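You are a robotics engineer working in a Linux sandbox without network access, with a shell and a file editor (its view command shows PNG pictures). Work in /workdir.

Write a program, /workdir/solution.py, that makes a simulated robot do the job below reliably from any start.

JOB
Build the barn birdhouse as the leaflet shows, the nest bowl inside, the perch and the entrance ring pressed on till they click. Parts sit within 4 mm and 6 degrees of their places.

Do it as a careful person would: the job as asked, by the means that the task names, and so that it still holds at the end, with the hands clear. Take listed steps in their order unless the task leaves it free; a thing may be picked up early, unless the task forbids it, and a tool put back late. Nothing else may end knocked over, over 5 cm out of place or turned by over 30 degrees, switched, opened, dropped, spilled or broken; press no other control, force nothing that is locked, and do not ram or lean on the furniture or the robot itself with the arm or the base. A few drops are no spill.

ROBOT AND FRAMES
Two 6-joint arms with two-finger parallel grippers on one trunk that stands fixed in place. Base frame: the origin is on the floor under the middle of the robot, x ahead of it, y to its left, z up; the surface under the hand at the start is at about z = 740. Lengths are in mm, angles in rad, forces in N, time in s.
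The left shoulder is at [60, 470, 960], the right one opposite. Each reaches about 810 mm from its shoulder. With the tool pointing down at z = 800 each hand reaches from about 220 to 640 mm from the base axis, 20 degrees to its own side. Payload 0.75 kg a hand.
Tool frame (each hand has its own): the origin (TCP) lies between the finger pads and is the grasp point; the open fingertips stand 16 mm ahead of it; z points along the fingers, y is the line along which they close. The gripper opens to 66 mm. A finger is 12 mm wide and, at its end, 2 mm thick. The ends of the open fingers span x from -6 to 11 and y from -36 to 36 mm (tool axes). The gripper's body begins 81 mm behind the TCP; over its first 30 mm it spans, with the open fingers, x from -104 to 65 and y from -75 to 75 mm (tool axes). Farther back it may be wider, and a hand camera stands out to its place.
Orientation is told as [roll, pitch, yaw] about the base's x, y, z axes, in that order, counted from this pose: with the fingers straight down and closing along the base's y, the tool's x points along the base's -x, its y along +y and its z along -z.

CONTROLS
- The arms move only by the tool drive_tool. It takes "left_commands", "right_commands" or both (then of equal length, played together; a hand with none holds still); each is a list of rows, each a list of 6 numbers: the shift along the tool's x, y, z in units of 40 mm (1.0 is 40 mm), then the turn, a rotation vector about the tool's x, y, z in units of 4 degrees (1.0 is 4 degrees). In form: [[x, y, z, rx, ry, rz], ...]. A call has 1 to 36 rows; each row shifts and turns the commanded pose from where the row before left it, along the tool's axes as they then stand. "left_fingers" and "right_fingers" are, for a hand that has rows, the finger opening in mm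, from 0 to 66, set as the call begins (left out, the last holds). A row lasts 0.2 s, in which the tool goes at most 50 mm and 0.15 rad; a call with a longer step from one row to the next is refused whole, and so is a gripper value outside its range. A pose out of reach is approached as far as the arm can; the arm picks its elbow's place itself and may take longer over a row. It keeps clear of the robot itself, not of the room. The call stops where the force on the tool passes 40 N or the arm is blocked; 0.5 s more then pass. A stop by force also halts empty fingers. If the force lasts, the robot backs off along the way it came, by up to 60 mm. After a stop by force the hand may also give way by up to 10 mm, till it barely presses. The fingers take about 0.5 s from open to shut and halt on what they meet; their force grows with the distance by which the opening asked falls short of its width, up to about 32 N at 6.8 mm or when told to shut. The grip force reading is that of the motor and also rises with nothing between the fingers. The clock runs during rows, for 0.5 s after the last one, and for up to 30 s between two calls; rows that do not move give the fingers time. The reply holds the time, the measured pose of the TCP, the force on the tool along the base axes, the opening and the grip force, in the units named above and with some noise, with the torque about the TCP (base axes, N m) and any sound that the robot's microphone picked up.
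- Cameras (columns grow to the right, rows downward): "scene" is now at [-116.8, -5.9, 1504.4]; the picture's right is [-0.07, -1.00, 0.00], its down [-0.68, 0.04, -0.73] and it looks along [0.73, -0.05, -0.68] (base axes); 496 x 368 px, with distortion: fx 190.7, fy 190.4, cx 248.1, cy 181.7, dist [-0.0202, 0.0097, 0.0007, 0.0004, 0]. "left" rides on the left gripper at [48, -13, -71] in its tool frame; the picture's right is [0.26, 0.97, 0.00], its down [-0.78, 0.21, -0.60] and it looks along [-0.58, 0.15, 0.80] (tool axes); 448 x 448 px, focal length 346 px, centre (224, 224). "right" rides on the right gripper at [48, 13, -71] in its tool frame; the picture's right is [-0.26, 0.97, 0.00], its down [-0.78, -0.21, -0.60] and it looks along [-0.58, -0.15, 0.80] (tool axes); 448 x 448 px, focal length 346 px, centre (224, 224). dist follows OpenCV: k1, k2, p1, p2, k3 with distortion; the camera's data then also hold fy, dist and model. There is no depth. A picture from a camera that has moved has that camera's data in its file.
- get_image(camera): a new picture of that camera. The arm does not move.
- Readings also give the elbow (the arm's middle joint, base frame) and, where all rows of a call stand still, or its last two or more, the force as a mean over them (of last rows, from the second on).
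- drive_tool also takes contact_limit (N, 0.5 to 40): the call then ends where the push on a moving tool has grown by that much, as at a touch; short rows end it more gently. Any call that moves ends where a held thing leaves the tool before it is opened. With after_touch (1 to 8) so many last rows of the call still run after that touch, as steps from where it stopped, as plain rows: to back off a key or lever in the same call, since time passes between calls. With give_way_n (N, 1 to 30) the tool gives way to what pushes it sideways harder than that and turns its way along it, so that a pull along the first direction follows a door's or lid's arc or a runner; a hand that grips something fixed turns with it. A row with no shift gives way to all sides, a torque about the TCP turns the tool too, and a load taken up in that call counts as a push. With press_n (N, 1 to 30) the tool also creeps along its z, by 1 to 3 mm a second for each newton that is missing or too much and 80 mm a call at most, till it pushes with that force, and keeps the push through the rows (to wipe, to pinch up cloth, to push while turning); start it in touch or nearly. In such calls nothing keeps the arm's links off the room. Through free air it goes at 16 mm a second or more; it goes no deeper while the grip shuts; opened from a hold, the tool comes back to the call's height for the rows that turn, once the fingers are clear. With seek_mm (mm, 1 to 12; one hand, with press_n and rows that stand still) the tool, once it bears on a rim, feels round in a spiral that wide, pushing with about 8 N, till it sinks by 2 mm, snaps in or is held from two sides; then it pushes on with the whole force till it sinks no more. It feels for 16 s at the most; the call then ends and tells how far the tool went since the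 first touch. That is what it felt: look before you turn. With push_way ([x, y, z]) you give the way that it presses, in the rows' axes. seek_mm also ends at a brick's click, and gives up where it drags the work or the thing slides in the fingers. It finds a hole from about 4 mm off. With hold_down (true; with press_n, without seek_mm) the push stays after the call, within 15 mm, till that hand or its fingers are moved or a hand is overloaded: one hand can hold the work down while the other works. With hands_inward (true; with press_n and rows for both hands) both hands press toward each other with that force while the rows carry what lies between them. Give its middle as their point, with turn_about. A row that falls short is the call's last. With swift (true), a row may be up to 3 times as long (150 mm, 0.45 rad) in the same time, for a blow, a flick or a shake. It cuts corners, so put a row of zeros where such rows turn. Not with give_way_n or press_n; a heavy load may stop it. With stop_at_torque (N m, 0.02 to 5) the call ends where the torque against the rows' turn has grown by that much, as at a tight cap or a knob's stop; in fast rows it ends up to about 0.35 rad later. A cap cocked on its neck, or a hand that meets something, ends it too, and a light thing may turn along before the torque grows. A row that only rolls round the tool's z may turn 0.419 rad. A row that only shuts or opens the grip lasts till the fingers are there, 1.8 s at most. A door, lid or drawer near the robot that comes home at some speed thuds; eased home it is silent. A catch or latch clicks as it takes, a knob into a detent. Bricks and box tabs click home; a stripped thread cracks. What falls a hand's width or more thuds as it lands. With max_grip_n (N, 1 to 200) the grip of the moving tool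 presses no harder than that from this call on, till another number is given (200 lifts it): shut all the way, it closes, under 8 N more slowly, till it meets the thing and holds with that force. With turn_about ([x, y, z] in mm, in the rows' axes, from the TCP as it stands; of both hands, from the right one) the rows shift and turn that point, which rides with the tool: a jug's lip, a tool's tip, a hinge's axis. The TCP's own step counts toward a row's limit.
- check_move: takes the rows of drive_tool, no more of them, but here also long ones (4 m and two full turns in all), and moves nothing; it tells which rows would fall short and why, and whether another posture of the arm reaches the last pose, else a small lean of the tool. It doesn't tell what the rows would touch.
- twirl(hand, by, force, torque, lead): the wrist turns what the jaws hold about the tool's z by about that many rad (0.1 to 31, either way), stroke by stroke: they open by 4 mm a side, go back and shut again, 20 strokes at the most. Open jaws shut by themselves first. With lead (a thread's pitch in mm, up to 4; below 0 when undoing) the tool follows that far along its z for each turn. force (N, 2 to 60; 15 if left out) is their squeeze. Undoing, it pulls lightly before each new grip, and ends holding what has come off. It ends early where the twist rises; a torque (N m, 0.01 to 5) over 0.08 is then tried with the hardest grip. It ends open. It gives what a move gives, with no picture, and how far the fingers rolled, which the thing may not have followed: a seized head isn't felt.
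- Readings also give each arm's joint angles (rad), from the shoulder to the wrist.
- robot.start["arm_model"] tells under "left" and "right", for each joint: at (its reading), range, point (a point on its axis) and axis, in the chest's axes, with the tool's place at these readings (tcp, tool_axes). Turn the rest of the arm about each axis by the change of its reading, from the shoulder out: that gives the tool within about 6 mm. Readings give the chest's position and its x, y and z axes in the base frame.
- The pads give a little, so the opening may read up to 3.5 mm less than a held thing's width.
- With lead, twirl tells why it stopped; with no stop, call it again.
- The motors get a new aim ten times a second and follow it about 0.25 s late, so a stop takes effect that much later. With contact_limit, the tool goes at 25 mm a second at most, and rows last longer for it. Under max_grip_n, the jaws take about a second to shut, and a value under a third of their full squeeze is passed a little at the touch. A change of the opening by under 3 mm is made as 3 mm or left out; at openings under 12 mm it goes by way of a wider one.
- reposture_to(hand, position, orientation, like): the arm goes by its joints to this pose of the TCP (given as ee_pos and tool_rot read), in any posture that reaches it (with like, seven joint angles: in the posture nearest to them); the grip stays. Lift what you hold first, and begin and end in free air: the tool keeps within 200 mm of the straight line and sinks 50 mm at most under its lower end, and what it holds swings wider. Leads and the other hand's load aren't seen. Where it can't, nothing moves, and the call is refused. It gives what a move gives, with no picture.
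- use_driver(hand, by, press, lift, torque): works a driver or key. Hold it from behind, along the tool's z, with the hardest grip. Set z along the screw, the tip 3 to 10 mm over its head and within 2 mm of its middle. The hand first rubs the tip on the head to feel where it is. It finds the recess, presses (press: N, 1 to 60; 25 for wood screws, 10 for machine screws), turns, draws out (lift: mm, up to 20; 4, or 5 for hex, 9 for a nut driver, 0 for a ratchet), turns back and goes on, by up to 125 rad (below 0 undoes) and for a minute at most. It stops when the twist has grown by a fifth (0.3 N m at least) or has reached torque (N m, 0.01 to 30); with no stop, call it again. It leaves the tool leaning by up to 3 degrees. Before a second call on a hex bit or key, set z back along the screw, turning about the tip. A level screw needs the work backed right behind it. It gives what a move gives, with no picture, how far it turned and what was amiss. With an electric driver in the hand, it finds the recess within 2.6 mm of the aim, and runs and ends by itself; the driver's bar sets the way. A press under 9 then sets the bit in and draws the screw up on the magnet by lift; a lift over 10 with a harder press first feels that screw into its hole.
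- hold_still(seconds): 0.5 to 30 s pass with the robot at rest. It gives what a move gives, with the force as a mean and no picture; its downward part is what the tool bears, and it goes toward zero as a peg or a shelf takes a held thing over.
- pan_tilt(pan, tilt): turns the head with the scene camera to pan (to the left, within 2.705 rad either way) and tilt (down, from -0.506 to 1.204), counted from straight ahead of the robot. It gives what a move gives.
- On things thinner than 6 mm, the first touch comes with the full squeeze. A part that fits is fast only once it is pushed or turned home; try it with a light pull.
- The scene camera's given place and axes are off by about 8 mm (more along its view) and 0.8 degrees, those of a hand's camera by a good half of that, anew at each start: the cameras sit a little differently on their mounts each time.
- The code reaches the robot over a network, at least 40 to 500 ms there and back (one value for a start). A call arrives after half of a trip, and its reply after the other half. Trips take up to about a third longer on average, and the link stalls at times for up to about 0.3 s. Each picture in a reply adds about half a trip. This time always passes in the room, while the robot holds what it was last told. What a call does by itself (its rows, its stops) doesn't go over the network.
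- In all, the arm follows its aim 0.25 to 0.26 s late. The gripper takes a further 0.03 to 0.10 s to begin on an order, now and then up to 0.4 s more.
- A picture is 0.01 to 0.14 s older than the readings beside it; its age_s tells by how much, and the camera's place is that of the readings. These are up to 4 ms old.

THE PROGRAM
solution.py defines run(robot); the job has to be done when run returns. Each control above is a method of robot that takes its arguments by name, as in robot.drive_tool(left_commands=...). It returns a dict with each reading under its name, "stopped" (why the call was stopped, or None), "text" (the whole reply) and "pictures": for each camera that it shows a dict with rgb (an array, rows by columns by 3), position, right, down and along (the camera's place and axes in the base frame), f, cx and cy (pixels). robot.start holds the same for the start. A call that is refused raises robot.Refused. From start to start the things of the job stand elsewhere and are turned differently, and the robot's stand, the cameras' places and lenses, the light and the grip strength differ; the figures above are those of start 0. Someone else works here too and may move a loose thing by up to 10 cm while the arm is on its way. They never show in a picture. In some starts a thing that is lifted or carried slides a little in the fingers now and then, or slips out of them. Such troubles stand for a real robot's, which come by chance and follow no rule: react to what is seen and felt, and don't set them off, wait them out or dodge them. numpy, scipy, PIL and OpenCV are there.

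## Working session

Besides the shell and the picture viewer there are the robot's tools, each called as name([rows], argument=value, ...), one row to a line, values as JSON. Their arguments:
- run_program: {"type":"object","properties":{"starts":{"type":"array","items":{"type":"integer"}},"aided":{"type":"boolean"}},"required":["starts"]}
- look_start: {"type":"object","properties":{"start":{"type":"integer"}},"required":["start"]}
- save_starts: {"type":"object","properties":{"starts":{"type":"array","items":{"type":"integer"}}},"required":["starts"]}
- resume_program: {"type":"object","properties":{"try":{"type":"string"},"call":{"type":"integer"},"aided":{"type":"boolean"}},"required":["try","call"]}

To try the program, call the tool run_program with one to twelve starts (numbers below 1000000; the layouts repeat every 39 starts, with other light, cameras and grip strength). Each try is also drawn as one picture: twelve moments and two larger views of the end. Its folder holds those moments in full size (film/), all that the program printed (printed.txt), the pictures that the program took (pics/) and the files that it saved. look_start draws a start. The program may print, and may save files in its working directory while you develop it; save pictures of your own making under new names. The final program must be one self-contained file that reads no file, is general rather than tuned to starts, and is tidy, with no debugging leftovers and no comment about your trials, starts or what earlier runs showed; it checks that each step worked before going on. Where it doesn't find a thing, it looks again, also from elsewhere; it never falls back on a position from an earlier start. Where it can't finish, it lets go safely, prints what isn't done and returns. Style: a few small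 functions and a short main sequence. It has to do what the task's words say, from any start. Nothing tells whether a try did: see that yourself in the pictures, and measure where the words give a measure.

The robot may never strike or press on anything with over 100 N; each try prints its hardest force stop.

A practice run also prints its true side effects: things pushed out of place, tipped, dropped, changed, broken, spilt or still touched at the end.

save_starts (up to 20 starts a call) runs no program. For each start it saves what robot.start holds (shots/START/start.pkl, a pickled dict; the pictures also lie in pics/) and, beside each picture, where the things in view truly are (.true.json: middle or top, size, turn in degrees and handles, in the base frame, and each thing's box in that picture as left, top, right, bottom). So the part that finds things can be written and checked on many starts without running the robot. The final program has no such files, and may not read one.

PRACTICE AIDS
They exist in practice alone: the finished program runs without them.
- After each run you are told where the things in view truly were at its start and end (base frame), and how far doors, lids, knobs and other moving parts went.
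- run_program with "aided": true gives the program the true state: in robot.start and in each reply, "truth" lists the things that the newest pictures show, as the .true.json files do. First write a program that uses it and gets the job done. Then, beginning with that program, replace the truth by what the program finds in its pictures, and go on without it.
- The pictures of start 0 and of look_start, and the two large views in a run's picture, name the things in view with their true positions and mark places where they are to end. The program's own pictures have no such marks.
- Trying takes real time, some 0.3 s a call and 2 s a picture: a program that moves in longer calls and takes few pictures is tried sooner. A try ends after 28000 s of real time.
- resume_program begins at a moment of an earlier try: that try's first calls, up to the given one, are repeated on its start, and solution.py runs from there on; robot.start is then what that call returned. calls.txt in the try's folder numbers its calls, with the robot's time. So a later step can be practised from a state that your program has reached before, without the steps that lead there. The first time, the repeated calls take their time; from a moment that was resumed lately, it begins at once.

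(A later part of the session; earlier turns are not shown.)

run_program(starts=[448,459,460,461,462,463,464,465,466,467,468,469])

```text
start 448: the program ran to its end; ended at 1513 s after 789 calls; force stops 0; side effects: none; picture: runs/063_start448/film.png
truly, at the start (base frame, mm): birdhouse floor middle [486.0, -89.0, 759.0], turned 179.0 degrees; nest bowl middle [370.0, -241.0, 763.0], turned 21.0 degrees; front gable middle [575.0, 110.0, 820.0], turned -90.0 degrees; flower gable middle [580.0, 255.0, 820.0], turned -90.0 degrees; window wall middle [480.0, 252.0, 804.0], turned -90.0 degrees; roof panel middle [580.0, -325.0, 783.0], turned -175.0 degrees; window wall middle [480.0, 108.0, 804.0], turned -90.0 degrees; roof panel middle [510.0, -325.0, 783.0], turned -175.0 degrees; ridge beam middle [430.0, 136.0, 765.0], turned -16.0 degrees; wooden cupola middle [384.0, 276.0, 763.0], turned -147.0 degrees; cupola roof middle [316.0, -120.0, 758.0], turned -178.0 degrees; rooster vane middle [425.0, -272.0, 772.0], turned -90.0 degrees; entrance ring middle [271.0, -368.0, 750.0], turned 13.0 degrees; wooden perch middle [484.0, -437.0, 752.0], turned -161.0 degrees; birdhouse project board middle [450.0, -70.0, 749.0], turned -90.0 degrees
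truly, at the end (base frame, mm): birdhouse floor middle [354.0, 7.0, 759.0], turned 0.0 degrees; front gable middle [354.0, -42.0, 833.0], turned 0.0 degrees; flower gable middle [354.0, 72.0, 833.0], turned 0.0 degrees; roof panel middle [311.0, 17.0, 890.0], turned -180.0 degrees; window wall middle [300.0, 17.0, 817.0], turned -90.0 degrees; roof panel middle [397.0, 17.0, 890.0], turned 0.0 degrees; ridge beam middle [354.0, 16.0, 910.0], turned -180.0 degrees; wooden cupola middle [354.0, 17.0, 936.0], turned 0.0 degrees; cupola roof middle [354.0, 16.0, 958.0], turned -180.0 degrees; rooster vane middle [356.0, 16.0, 984.0], turned 0.0 degrees
second panel: the second panel does not go in
ALL DONE []

start 459: the program ran to its end; ended at 1523 s after 749 calls; force stops 0; side effects: none; picture: runs/063_start459/film.png
truly, at the start (base frame, mm): birdhouse floor middle [500.0, -147.0, 759.0], turned -120.0 degrees; nest bowl middle [340.0, -280.0, 763.0], turned -90.0 degrees; front gable middle [575.0, 60.0, 820.0], turned -90.0 degrees; flower gable middle [580.0, 205.0, 820.0], turned -90.0 degrees; window wall middle [480.0, 202.0, 804.0], turned -90.0 degrees; roof panel middle [580.0, -375.0, 783.0], turned -175.0 degrees; window wall middle [480.0, 58.0, 804.0], turned -90.0 degrees; roof panel middle [510.0, -375.0, 783.0], turned -175.0 degrees; ridge beam middle [390.0, 130.0, 765.0], turned 0.0 degrees; cupola roof middle [300.0, 143.0, 758.0], turned 85.0 degrees; rooster vane middle [425.0, -322.0, 772.0], turned -90.0 degrees; entrance ring middle [281.0, -395.0, 752.0], turned 129.0 degrees; wooden perch middle [391.0, -511.0, 752.0], turned 96.0 degrees; birdhouse project board middle [450.0, -120.0, 749.0], turned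 -90.0 degrees; gift tray middle [665.0, 645.0, 772.0], turned -90.0 degrees
truly, at the end (base frame, mm): birdhouse floor middle [355.0, 3.0, 759.0], turned 0.0 degrees; front gable middle [355.0, -46.0, 833.0], turned 0.0 degrees; flower gable middle [356.0, 67.0, 833.0], turned 0.0 degrees; roof panel middle [312.0, 13.0, 890.0], turned 180.0 degrees; window wall middle [302.0, 13.0, 817.0], turned -90.0 degrees; roof panel middle [399.0, 13.0, 890.0], turned 0.0 degrees; ridge beam middle [356.0, 14.0, 910.0], turned 0.0 degrees; wooden cupola middle [356.0, 14.0, 936.0], turned -90.0 degrees; cupola roof middle [356.0, 14.0, 958.0], turned 180.0 degrees; rooster vane middle [358.0, 14.0, 984.0], turned 0.0 degrees
hat: the fingers missed the hat
hat: the fingers missed the hat
ALL DONE []

start 460: the program ran to its end; ended at 1399 s after 680 calls; force stops 0; side effects: none; picture: runs/063_start460/film.png
truly, at the start (base frame, mm): birdhouse floor middle [523.0, -56.0, 759.0], turned 8.0 degrees; nest bowl middle [390.0, -180.0, 763.0], turned -90.0 degrees; front gable middle [625.0, 160.0, 820.0], turned -90.0 degrees; flower gable middle [630.0, 305.0, 820.0], turned -90.0 degrees; window wall middle [530.0, 302.0, 804.0], turned -90.0 degrees; roof panel middle [630.0, -275.0, 783.0], turned -175.0 degrees; window wall middle [530.0, 158.0, 804.0], turned -90.0 degrees; roof panel middle [560.0, -275.0, 783.0], turned -175.0 degrees; ridge beam middle [355.0, 197.0, 765.0], turned -138.0 degrees; wooden cupola middle [405.0, 307.0, 763.0], turned -89.0 degrees; cupola roof middle [366.0, 35.0, 758.0], turned 113.0 degrees; rooster vane middle [475.0, -221.0, 772.0], turned -90.0 degrees; entrance ring middle [324.0, -280.0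, 751.0], turned 73.0 degrees; wooden perch middle [490.0, -400.0, 752.0], turned -155.0 degrees; birdhouse project board middle [500.0, -20.0, 749.0], turned -90.0 degrees
truly, at the end (base frame, mm): birdhouse floor middle [387.0, 3.0, 759.0], turned 2.0 degrees; front gable middle [390.0, -46.0, 833.0], turned 2.0 degrees; flower gable middle [385.0, 67.0, 833.0], turned 2.0 degrees; roof panel middle [344.0, 11.0, 890.0], turned -178.0 degrees; window wall middle [333.0, 11.0, 817.0], turned -88.0 degrees; roof panel middle [431.0, 14.0, 890.0], turned 2.0 degrees; ridge beam middle [387.0, 12.0, 910.0], turned -178.0 degrees; wooden cupola middle [387.0, 12.0, 936.0], turned 2.0 degrees; cupola roof middle [387.0, 13.0, 958.0], turned -177.0 degrees; rooster vane middle [388.0, 13.0, 984.0], turned 3.0 degrees
floor: the floor is not where it was
ALL DONE []

start 461: the program ran to its end; ended at 1705 s after 846 calls; force stops 0; side effects: none; picture: runs/063_start461/film.png
truly, at the start (base frame, mm): birdhouse floor middle [479.0, -115.0, 759.0], turned 12.0 degrees; nest bowl middle [460.0, -277.0, 763.0], turned 116.0 degrees; front gable middle [668.0, 56.0, 820.0], turned -89.0 degrees; flower gable middle [670.0, 201.0, 820.0], turned -89.0 degrees; window wall middle [570.0, 196.0, 804.0], turned -89.0 degrees; roof panel middle [679.0, -379.0, 783.0], turned -103.0 degrees; window wall middle [572.0, 52.0, 804.0], turned -89.0 degrees; roof panel middle [609.0, -380.0, 783.0], turned -103.0 degrees; ridge beam middle [480.0, 155.0, 765.0], turned -164.0 degrees; cupola roof middle [393.0, 279.0, 757.0], turned 125.0 degrees; rooster vane middle [523.0, -328.0, 772.0], turned -89.0 degrees; entrance ring middle [474.0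, -356.0, 752.0], turned 5.0 degrees; birdhouse project board middle [545.0, -126.0, 749.0], turned -89.0 degrees
truly, at the end (base frame, mm): birdhouse floor middle [435.0, -6.0, 759.0], turned 4.0 degrees; front gable middle [439.0, -54.0, 833.0], turned 4.0 degrees; flower gable middle [431.0, 58.0, 833.0], turned 4.0 degrees; roof panel middle [392.0, 1.0, 890.0], turned -176.0 degrees; window wall middle [381.0, 0.0, 817.0], turned -86.0 degrees; roof panel middle [478.0, 8.0, 890.0], turned 4.0 degrees; ridge beam middle [435.0, 5.0, 910.0], turned -176.0 degrees; wooden cupola middle [435.0, 5.0, 936.0], turned -86.0 degrees; cupola roof middle [434.0, 4.0, 958.0], turned -176.0 degrees; rooster vane middle [436.0, 4.0, 984.0], turned 3.0 degrees
ALL DONE ['perch']

start 462: the program ran to its end; ended at 1225 s after 606 calls; force stops 1, the hardest at 51 N; side effects: none; picture: runs/063_start462/film.png
truly, at the start (base frame, mm): birdhouse floor middle [391.0, 44.0, 759.0], turned 175.0 degrees; nest bowl middle [354.0, -109.0, 763.0], turned -12.0 degrees; front gable middle [575.0, 210.0, 820.0], turned -90.0 degrees; flower gable middle [580.0, 355.0, 820.0], turned -90.0 degrees; window wall middle [480.0, 352.0, 804.0], turned -90.0 degrees; roof panel middle [580.0, -225.0, 783.0], turned -121.0 degrees; window wall middle [480.0, 208.0, 804.0], turned -90.0 degrees; roof panel middle [510.0, -225.0, 783.0], turned -121.0 degrees; ridge beam middle [430.0, 237.0, 765.0], turned 13.0 degrees; wooden cupola middle [430.0, 349.0, 763.0], turned 127.0 degrees; cupola roof middle [286.0, 433.0, 758.0], turned 65.0 degrees; rooster vane middle [425.0, -172.0, 772.0], turned -90.0 degrees; entrance ring middle [379.0, -214.0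, 752.0], turned -18.0 degrees; wooden perch middle [367.0, -326.0, 752.0], turned 71.0 degrees; birdhouse project board middle [450.0, 30.0, 749.0], turned -90.0 degrees
truly, at the end (base frame, mm): birdhouse floor middle [356.0, 7.0, 759.0], turned 1.0 degrees; nest bowl middle [356.0, 17.0, 775.0], turned 149.0 degrees; front gable middle [357.0, -41.0, 833.0], turned 1.0 degrees; flower gable middle [355.0, 71.0, 833.0], turned 1.0 degrees; window wall middle [410.0, 17.0, 817.0], turned -89.0 degrees; roof panel middle [578.0, -224.0, 783.0], turned 6.0 degrees; window wall middle [302.0, 16.0, 817.0], turned -89.0 degrees; roof panel middle [534.0, -204.0, 762.0], turned -179.0 degrees; ridge beam middle [356.0, 18.0, 910.0], turned -179.0 degrees; wooden cupola middle [431.0, 350.0, 763.0], turned 127.0 degrees; cupola roof middle [311.0, 384.0, 758.0], turned 90.0 degrees; rooster vane middle [424.0, -171.0, 772.0], turned -90.0 degrees; entrance ring middle [357.0, -47.0, 860.0], turned 180.0 degrees; wooden perch middle [357.0, -59.0, 818.0], turned 1.0 degrees
first panel: the right arm does not reach that far
first panel: the right arm does not reach that far
first panel: the right arm does not reach that far
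first panel: the right arm does not reach that far
first panel: the right arm does not reach that far
first panel: the right arm does not reach that far
first panel: the right arm does not reach that far
first panel: the right arm does not reach that far
FAILED Trouble('the right arm does not reach that far')

start 463: the program ran to its end; ended at 1440 s after 693 calls; force stops 0; side effects: none; picture: runs/063_start463/film.png
truly, at the start (base frame, mm): birdhouse floor middle [420.0, -120.0, 759.0], turned -90.0 degrees; nest bowl middle [590.0, -188.0, 763.0], turned -74.0 degrees; front gable middle [575.0, 60.0, 820.0], turned -90.0 degrees; flower gable middle [580.0, 205.0, 820.0], turned -90.0 degrees; window wall middle [480.0, 202.0, 804.0], turned -90.0 degrees; roof panel middle [580.0, -375.0, 783.0], turned -160.0 degrees; window wall middle [480.0, 58.0, 804.0], turned -90.0 degrees; roof panel middle [510.0, -375.0, 783.0], turned -160.0 degrees; ridge beam middle [282.0, -40.0, 765.0], turned 167.0 degrees; wooden cupola middle [414.0, 275.0, 763.0], turned 67.0 degrees; cupola roof middle [289.0, 138.0, 758.0], turned 154.0 degrees; rooster vane middle [425.0, -322.0, 772.0], turned -90.0 degrees; entrance ring middle [467.0, -387.0, 752.0], turned -5.0 degrees; wooden perch middle [439.0, -475.0, 752.0], turned 121.0 degrees; birdhouse project board middle [450.0, -120.0, 749.0], turned -90.0 degrees
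truly, at the end (base frame, mm): birdhouse floor middle [355.0, 3.0, 759.0], turned 0.0 degrees; front gable middle [355.0, -45.0, 833.0], turned 0.0 degrees; flower gable middle [355.0, 67.0, 833.0], turned 0.0 degrees; roof panel middle [312.0, 13.0, 890.0], turned 180.0 degrees; window wall middle [301.0, 13.0, 817.0], turned -90.0 degrees; roof panel middle [398.0, 13.0, 890.0], turned 0.0 degrees; ridge beam middle [355.0, 13.0, 910.0], turned 0.0 degrees; wooden cupola middle [355.0, 13.0, 936.0], turned -180.0 degrees; cupola roof middle [355.0, 13.0, 958.0], turned -180.0 degrees; rooster vane middle [357.0, 14.0, 984.0], turned 0.0 degrees
ALL DONE []

start 464: the program ran to its end; ended at 1657 s after 715 calls; force stops 0; side effects: none; picture: runs/063_start464/film.png
truly, at the start (base frame, mm): birdhouse floor middle [403.0, 16.0, 759.0], turned 10.0 degrees; nest bowl middle [417.0, -152.0, 763.0], turned 92.0 degrees; front gable middle [625.0, 160.0, 820.0], turned -90.0 degrees; flower gable middle [630.0, 305.0, 820.0], turned -90.0 degrees; window wall middle [530.0, 302.0, 804.0], turned -90.0 degrees; roof panel middle [630.0, -275.0, 783.0], turned -34.0 degrees; window wall middle [530.0, 158.0, 804.0], turned -90.0 degrees; roof panel middle [560.0, -275.0, 783.0], turned -34.0 degrees; ridge beam middle [437.0, 256.0, 765.0], turned 0.0 degrees; wooden cupola middle [508.0, 391.0, 761.0], turned -178.0 degrees; cupola roof middle [355.0, 348.0, 758.0], turned -79.0 degrees; rooster vane middle [475.0, -222.0, 772.0], turned -90.0 degrees; entrance ring middle [336.0, -331.0, 752.0], turned 31.0 degrees; wooden perch middle [447.0, -400.0, 752.0], turned -106.0 degrees; birdhouse project board middle [500.0, -20.0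, 749.0], turned -90.0 degrees
truly, at the end (base frame, mm): birdhouse floor middle [390.0, 5.0, 759.0], turned 2.0 degrees; front gable middle [392.0, -44.0, 833.0], turned 2.0 degrees; flower gable middle [387.0, 69.0, 833.0], turned 2.0 degrees; roof panel middle [346.0, 13.0, 890.0], turned -178.0 degrees; window wall middle [336.0, 13.0, 817.0], turned -88.0 degrees; roof panel middle [433.0, 17.0, 890.0], turned 2.0 degrees; ridge beam middle [390.0, 15.0, 910.0], turned 2.0 degrees; wooden cupola middle [390.0, 15.0, 936.0], turned 2.0 degrees; cupola roof middle [390.0, 15.0, 958.0], turned 2.0 degrees; rooster vane middle [392.0, 15.0, 984.0], turned 3.0 degrees
cupola: the cupola is not where it was
ALL DONE ['first panel']

start 465: the program ran to its end; ended at 1598 s after 780 calls; force stops 0; side effects: none; picture: runs/063_start465/film.png
truly, at the start (base frame, mm): birdhouse floor middle [566.0, -283.0, 759.0], turned 6.0 degrees; nest bowl middle [426.0, -156.0, 763.0], turned 158.0 degrees; front gable middle [626.0, -45.0, 820.0], turned -90.0 degrees; flower gable middle [631.0, 100.0, 820.0], turned -90.0 degrees; window wall middle [531.0, 97.0, 804.0], turned -90.0 degrees; roof panel middle [630.0, -480.0, 783.0], turned -178.0 degrees; window wall middle [531.0, -47.0, 804.0], turned -90.0 degrees; roof panel middle [560.0, -480.0, 783.0], turned -178.0 degrees; ridge beam middle [475.0, -9.0, 765.0], turned -165.0 degrees; wooden cupola middle [448.0, 183.0, 762.0], turned 27.0 degrees; cupola roof middle [339.0, 38.0, 758.0], turned 92.0 degrees; rooster vane middle [475.0, -426.0, 772.0], turned -90.0 degrees; entrance ring middle [334.0, -263.0, 752.0], turned 51.0 degrees; wooden perch middle [393.0, -604.0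, 752.0], turned -87.0 degrees; birdhouse project board middle [500.0, -225.0, 749.0], turned -90.0 degrees
truly, at the end (base frame, mm): birdhouse floor middle [388.0, 0.0, 759.0], turned 1.0 degrees; front gable middle [389.0, -48.0, 833.0], turned 1.0 degrees; flower gable middle [387.0, 64.0, 833.0], turned 1.0 degrees; roof panel middle [345.0, 10.0, 890.0], turned -179.0 degrees; window wall middle [334.0, 9.0, 817.0], turned -89.0 degrees; roof panel middle [431.0, 11.0, 890.0], turned 1.0 degrees; ridge beam middle [388.0, 9.0, 910.0], turned -179.0 degrees; wooden cupola middle [389.0, 9.0, 936.0], turned 2.0 degrees; cupola roof middle [389.0, 9.0, 958.0], turned -178.0 degrees; rooster vane middle [390.0, 9.0, 984.0], turned 3.0 degrees; birdhouse project board middle [487.0, -225.0, 749.0], turned -89.0 degrees
cupola: the cupola is not where it was
ALL DONE []

start 466: the program ran to its end; ended at 1258 s after 632 calls; force stops 0; side effects: none; picture: runs/063_start466/film.png
truly, at the start (base frame, mm): birdhouse floor middle [380.0, -119.0, 759.0], turned -107.0 degrees; nest bowl middle [586.0, -171.0, 763.0], turned 38.0 degrees; front gable middle [575.0, 60.0, 820.0], turned -90.0 degrees; flower gable middle [580.0, 205.0, 820.0], turned -90.0 degrees; window wall middle [480.0, 202.0, 804.0], turned -90.0 degrees; roof panel middle [580.0, -375.0, 783.0], turned -98.0 degrees; window wall middle [480.0, 58.0, 804.0], turned -90.0 degrees; roof panel middle [510.0, -375.0, 783.0], turned -98.0 degrees; ridge beam middle [423.0, 126.0, 765.0], turned 6.0 degrees; wooden cupola middle [377.0, 251.0, 763.0], turned -29.0 degrees; cupola roof middle [293.0, 29.0, 758.0], turned 72.0 degrees; rooster vane middle [425.0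, -321.0, 772.0], turned -90.0 degrees; entrance ring middle [325.0, -339.0, 752.0], turned -156.0 degrees; wooden perch middle [436.0, -509.0, 752.0], turned 59.0 degrees; birdhouse project board middle [450.0, -120.0, 749.0], turned -90.0 degrees
truly, at the end (base frame, mm): birdhouse floor middle [354.0, 8.0, 759.0], turned 1.0 degrees; front gable middle [355.0, -41.0, 833.0], turned 0.0 degrees; flower gable middle [353.0, 71.0, 833.0], turned 1.0 degrees; roof panel middle [311.0, 17.0, 890.0], turned -179.0 degrees; window wall middle [300.0, 17.0, 817.0], turned -89.0 degrees; roof panel middle [397.0, 18.0, 890.0], turned 1.0 degrees; ridge beam middle [354.0, 18.0, 910.0], turned 1.0 degrees; wooden cupola middle [354.0, 18.0, 936.0], turned 91.0 degrees; cupola roof middle [355.0, 17.0, 958.0], turned 2.0 degrees; rooster vane middle [356.0, 17.0, 984.0], turned 2.0 degrees
ALL DONE []

start 467: the program ran to its end; ended at 1707 s after 803 calls; force stops 0; side effects: none; picture: runs/063_start467/film.png
truly, at the start (base frame, mm): birdhouse floor middle [409.0, -34.0, 759.0], turned 0.0 degrees; nest bowl middle [585.0, -186.0, 763.0], turned 51.0 degrees; front gable middle [625.0, 110.0, 820.0], turned -90.0 degrees; flower gable middle [630.0, 255.0, 820.0], turned -90.0 degrees; window wall middle [530.0, 252.0, 804.0], turned -90.0 degrees; roof panel middle [630.0, -325.0, 783.0], turned -39.0 degrees; window wall middle [530.0, 108.0, 804.0], turned -90.0 degrees; roof panel middle [560.0, -325.0, 783.0], turned -39.0 degrees; ridge beam middle [332.0, 239.0, 765.0], turned 2.0 degrees; wooden cupola middle [426.0, 329.0, 763.0], turned 23.0 degrees; cupola roof middle [369.0, 105.0, 758.0], turned -52.0 degrees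; rooster vane middle [475.0, -271.0, 772.0], turned -90.0 degrees; entrance ring middle [425.0, -316.0, 752.0], turned 28.0 degrees; wooden perch middle [508.0, -467.0, 752.0], turned -35.0 degrees; birdhouse project board middle [500.0, -70.0, 749.0], turned -90.0 degrees
truly, at the end (base frame, mm): birdhouse floor middle [387.0, 9.0, 759.0], turned 2.0 degrees; front gable middle [389.0, -40.0, 833.0], turned 2.0 degrees; flower gable middle [384.0, 72.0, 833.0], turned 2.0 degrees; roof panel middle [343.0, 17.0, 890.0], turned -178.0 degrees; window wall middle [332.0, 16.0, 817.0], turned -88.0 degrees; roof panel middle [429.0, 20.0, 890.0], turned 2.0 degrees; ridge beam middle [386.0, 18.0, 910.0], turned 2.0 degrees; wooden cupola middle [386.0, 18.0, 936.0], turned -178.0 degrees; cupola roof middle [386.0, 18.0, 958.0], turned -177.0 degrees; rooster vane middle [387.0, 19.0, 984.0], turned 3.0 degrees
floor: the floor is not where it was
front gable: the front gable does not go in
cupola: the cupola is not where it was
ALL DONE []

start 468: the program ran to its end; ended at 1557 s after 754 calls; force stops 0; side effects: none; picture: runs/063_start468/film.png
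truly, at the start (base frame, mm): birdhouse floor middle [460.0, -33.0, 759.0], turned -103.0 degrees; nest bowl middle [372.0, -174.0, 763.0], turned 97.0 degrees; front gable middle [575.0, 160.0, 820.0], turned -90.0 degrees; flower gable middle [580.0, 305.0, 820.0], turned -90.0 degrees; window wall middle [480.0, 302.0, 804.0], turned -90.0 degrees; roof panel middle [580.0, -275.0, 783.0], turned -170.0 degrees; window wall middle [480.0, 158.0, 804.0], turned -90.0 degrees; roof panel middle [510.0, -275.0, 783.0], turned -170.0 degrees; ridge beam middle [334.0, 244.0, 765.0], turned -87.0 degrees; wooden cupola middle [340.0, 365.0, 763.0], turned -139.0 degrees; cupola roof middle [284.0, 101.0, 758.0], turned 177.0 degrees; rooster vane middle [425.0, -222.0, 772.0], turned -90.0 degrees; entrance ring middle [313.0, -350.0, 752.0], turned 109.0 degrees; wooden perch middle [385.0, -387.0, 752.0], turned -8.0 degrees; birdhouse project board middle [450.0, -20.0, 749.0], turned -90.0 degrees; birdhouse leaflet middle [745.0, -21.0, 873.0], turned -88.0 degrees
truly, at the end (base frame, mm): birdhouse floor middle [353.0, 7.0, 759.0], turned 0.0 degrees; front gable middle [353.0, -42.0, 833.0], turned 0.0 degrees; flower gable middle [353.0, 71.0, 833.0], turned 0.0 degrees; roof panel middle [310.0, 17.0, 890.0], turned -180.0 degrees; window wall middle [299.0, 17.0, 817.0], turned -90.0 degrees; roof panel middle [396.0, 17.0, 890.0], turned 0.0 degrees; ridge beam middle [353.0, 16.0, 910.0], turned 0.0 degrees; wooden cupola middle [353.0, 16.0, 936.0], turned 0.0 degrees; cupola roof middle [353.0, 16.0, 958.0], turned -180.0 degrees; rooster vane middle [354.0, 16.0, 984.0], turned 0.0 degrees
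bowl: the bowl is not where it was
ALL DONE []

start 469: the program ran to its end; ended at 1417 s after 651 calls; force stops 0; side effects: none; picture: runs/063_start469/film.png
truly, at the start (base frame, mm): birdhouse floor middle [391.0, -113.0, 759.0], turned -89.0 degrees; nest bowl middle [360.0, -252.0, 763.0], turned -179.0 degrees; front gable middle [577.0, 55.0, 820.0], turned -89.0 degrees; flower gable middle [580.0, 200.0, 820.0], turned -89.0 degrees; window wall middle [480.0, 196.0, 804.0], turned -89.0 degrees; roof panel middle [586.0, -380.0, 783.0], turned -91.0 degrees; window wall middle [481.0, 52.0, 804.0], turned -89.0 degrees; roof panel middle [516.0, -380.0, 783.0], turned -91.0 degrees; ridge beam middle [345.0, 137.0, 765.0], turned -93.0 degrees; wooden cupola middle [407.0, 204.0, 763.0], turned -10.0 degrees; cupola roof middle [299.0, 193.0, 758.0], turned 134.0 degrees; rooster vane middle [430.0, -328.0, 772.0], turned -89.0 degrees; entrance ring middle [320.0, -333.0, 752.0], turned 151.0 degrees; wooden perch middle [477.0, -453.0, 752.0], turned 133.0 degrees; birdhouse project board middle [453.0, -126.0, 749.0], turned -89.0 degrees
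truly, at the end (base frame, mm): birdhouse floor middle [356.0, 1.0, 759.0], turned 0.0 degrees; front gable middle [356.0, -48.0, 833.0], turned 0.0 degrees; flower gable middle [356.0, 65.0, 833.0], turned 0.0 degrees; roof panel middle [313.0, 11.0, 890.0], turned 180.0 degrees; window wall middle [302.0, 12.0, 817.0], turned -90.0 degrees; roof panel middle [399.0, 11.0, 890.0], turned 0.0 degrees; ridge beam middle [356.0, 11.0, 910.0], turned 180.0 degrees; wooden cupola middle [356.0, 11.0, 936.0], turned 90.0 degrees; cupola roof middle [356.0, 11.0, 958.0], turned 180.0 degrees; rooster vane middle [357.0, 11.0, 984.0], turned 0.0 degrees
ALL DONE []
```

```bash
cd /workdir && ls && ls runs | tail -30 && cat solution.py
```

```text
__pycache__
an13.py
an22.py
an25.py
an25b.py
bird.py
build.py
dev.py
devrun.py
dropper.py
dv.py
e1.py
e2.py
e3.py
e4.py
ed.py
ev.sh
final.py
final_059.py
final_solution.py
gb.py
gt.py
kin.py
ld.py
lg.sh
lk.py
mem.sh
nudger.py
p0.txt
p1.txt
pd.py
pics
plan39.py
pushes.py
refit.py
ro.sh
rp.py
runs
shapes0.py
shots
sl.py
solution.py
src
src_c10
src_c11a
src_c12
src_c13
src_c14
src_c15
src_c16
src_c17
src_c5
src_c6
src_c7
src_c8
src_c9
st.py
start0
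t1.py
t10.py
t11.py
t12.py
t13.py
t14.py
t15.py
t16.py
t17.py
t18.py
t19.py
t2.py
t20.py
t21.py
t22.py
t23.py
t24.py
t25.py
t26.py
t27.py
t28.py
t29.py
t3.py
t30.py
t31.py
t32.py
t33.py
t34.py
t35.py
t36.py
t37.py
t38.py
t39.py
t4.py
t40.py
t41.py
t42.py
t43.py
t44.py
t45.py
t46.py
t47.py
t48.py
t49.py
t5.py
t50.py
t51.py
t52.py
t53.py
t54.py
t55.py
t56.py
t57.py
t58.py
t59.py
t6.py
t60.py
t61.py
t62.py
t63.py
t64.py
t65.py
t66.py
t67.py
t68.py
t69.py
t7.py
t8.py
t9.py
tab.py
tab2.py
tr.py
tries.py
tune.py
up.py
v
vis0.py
whole.py
wrapper.py
061_start270
061_start316
061_start444
061_start445
061_start446
061_start447
062_start448
062_start449
062_start450
062_start451
062_start452
062_start453
062_start454
062_start455
062_start456
062_start457
062_start458
062_start459
063_start448
063_start459
063_start460
063_start461
063_start462
063_start463
063_start464
063_start465
063_start466
063_start467
063_start468
063_start469
import sys; sys.path.insert(0,'/workdir')
from devrun import *
def run(robot):
    fit,done=Builder.fit,set()
    def fit2(s,name):
        if 'panel' in name and name not in done and s.splay()<=1.6: s.square_up()
        done.add(name); return fit(s,name)
    Builder.fit=fit2
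    whole(robot)
```

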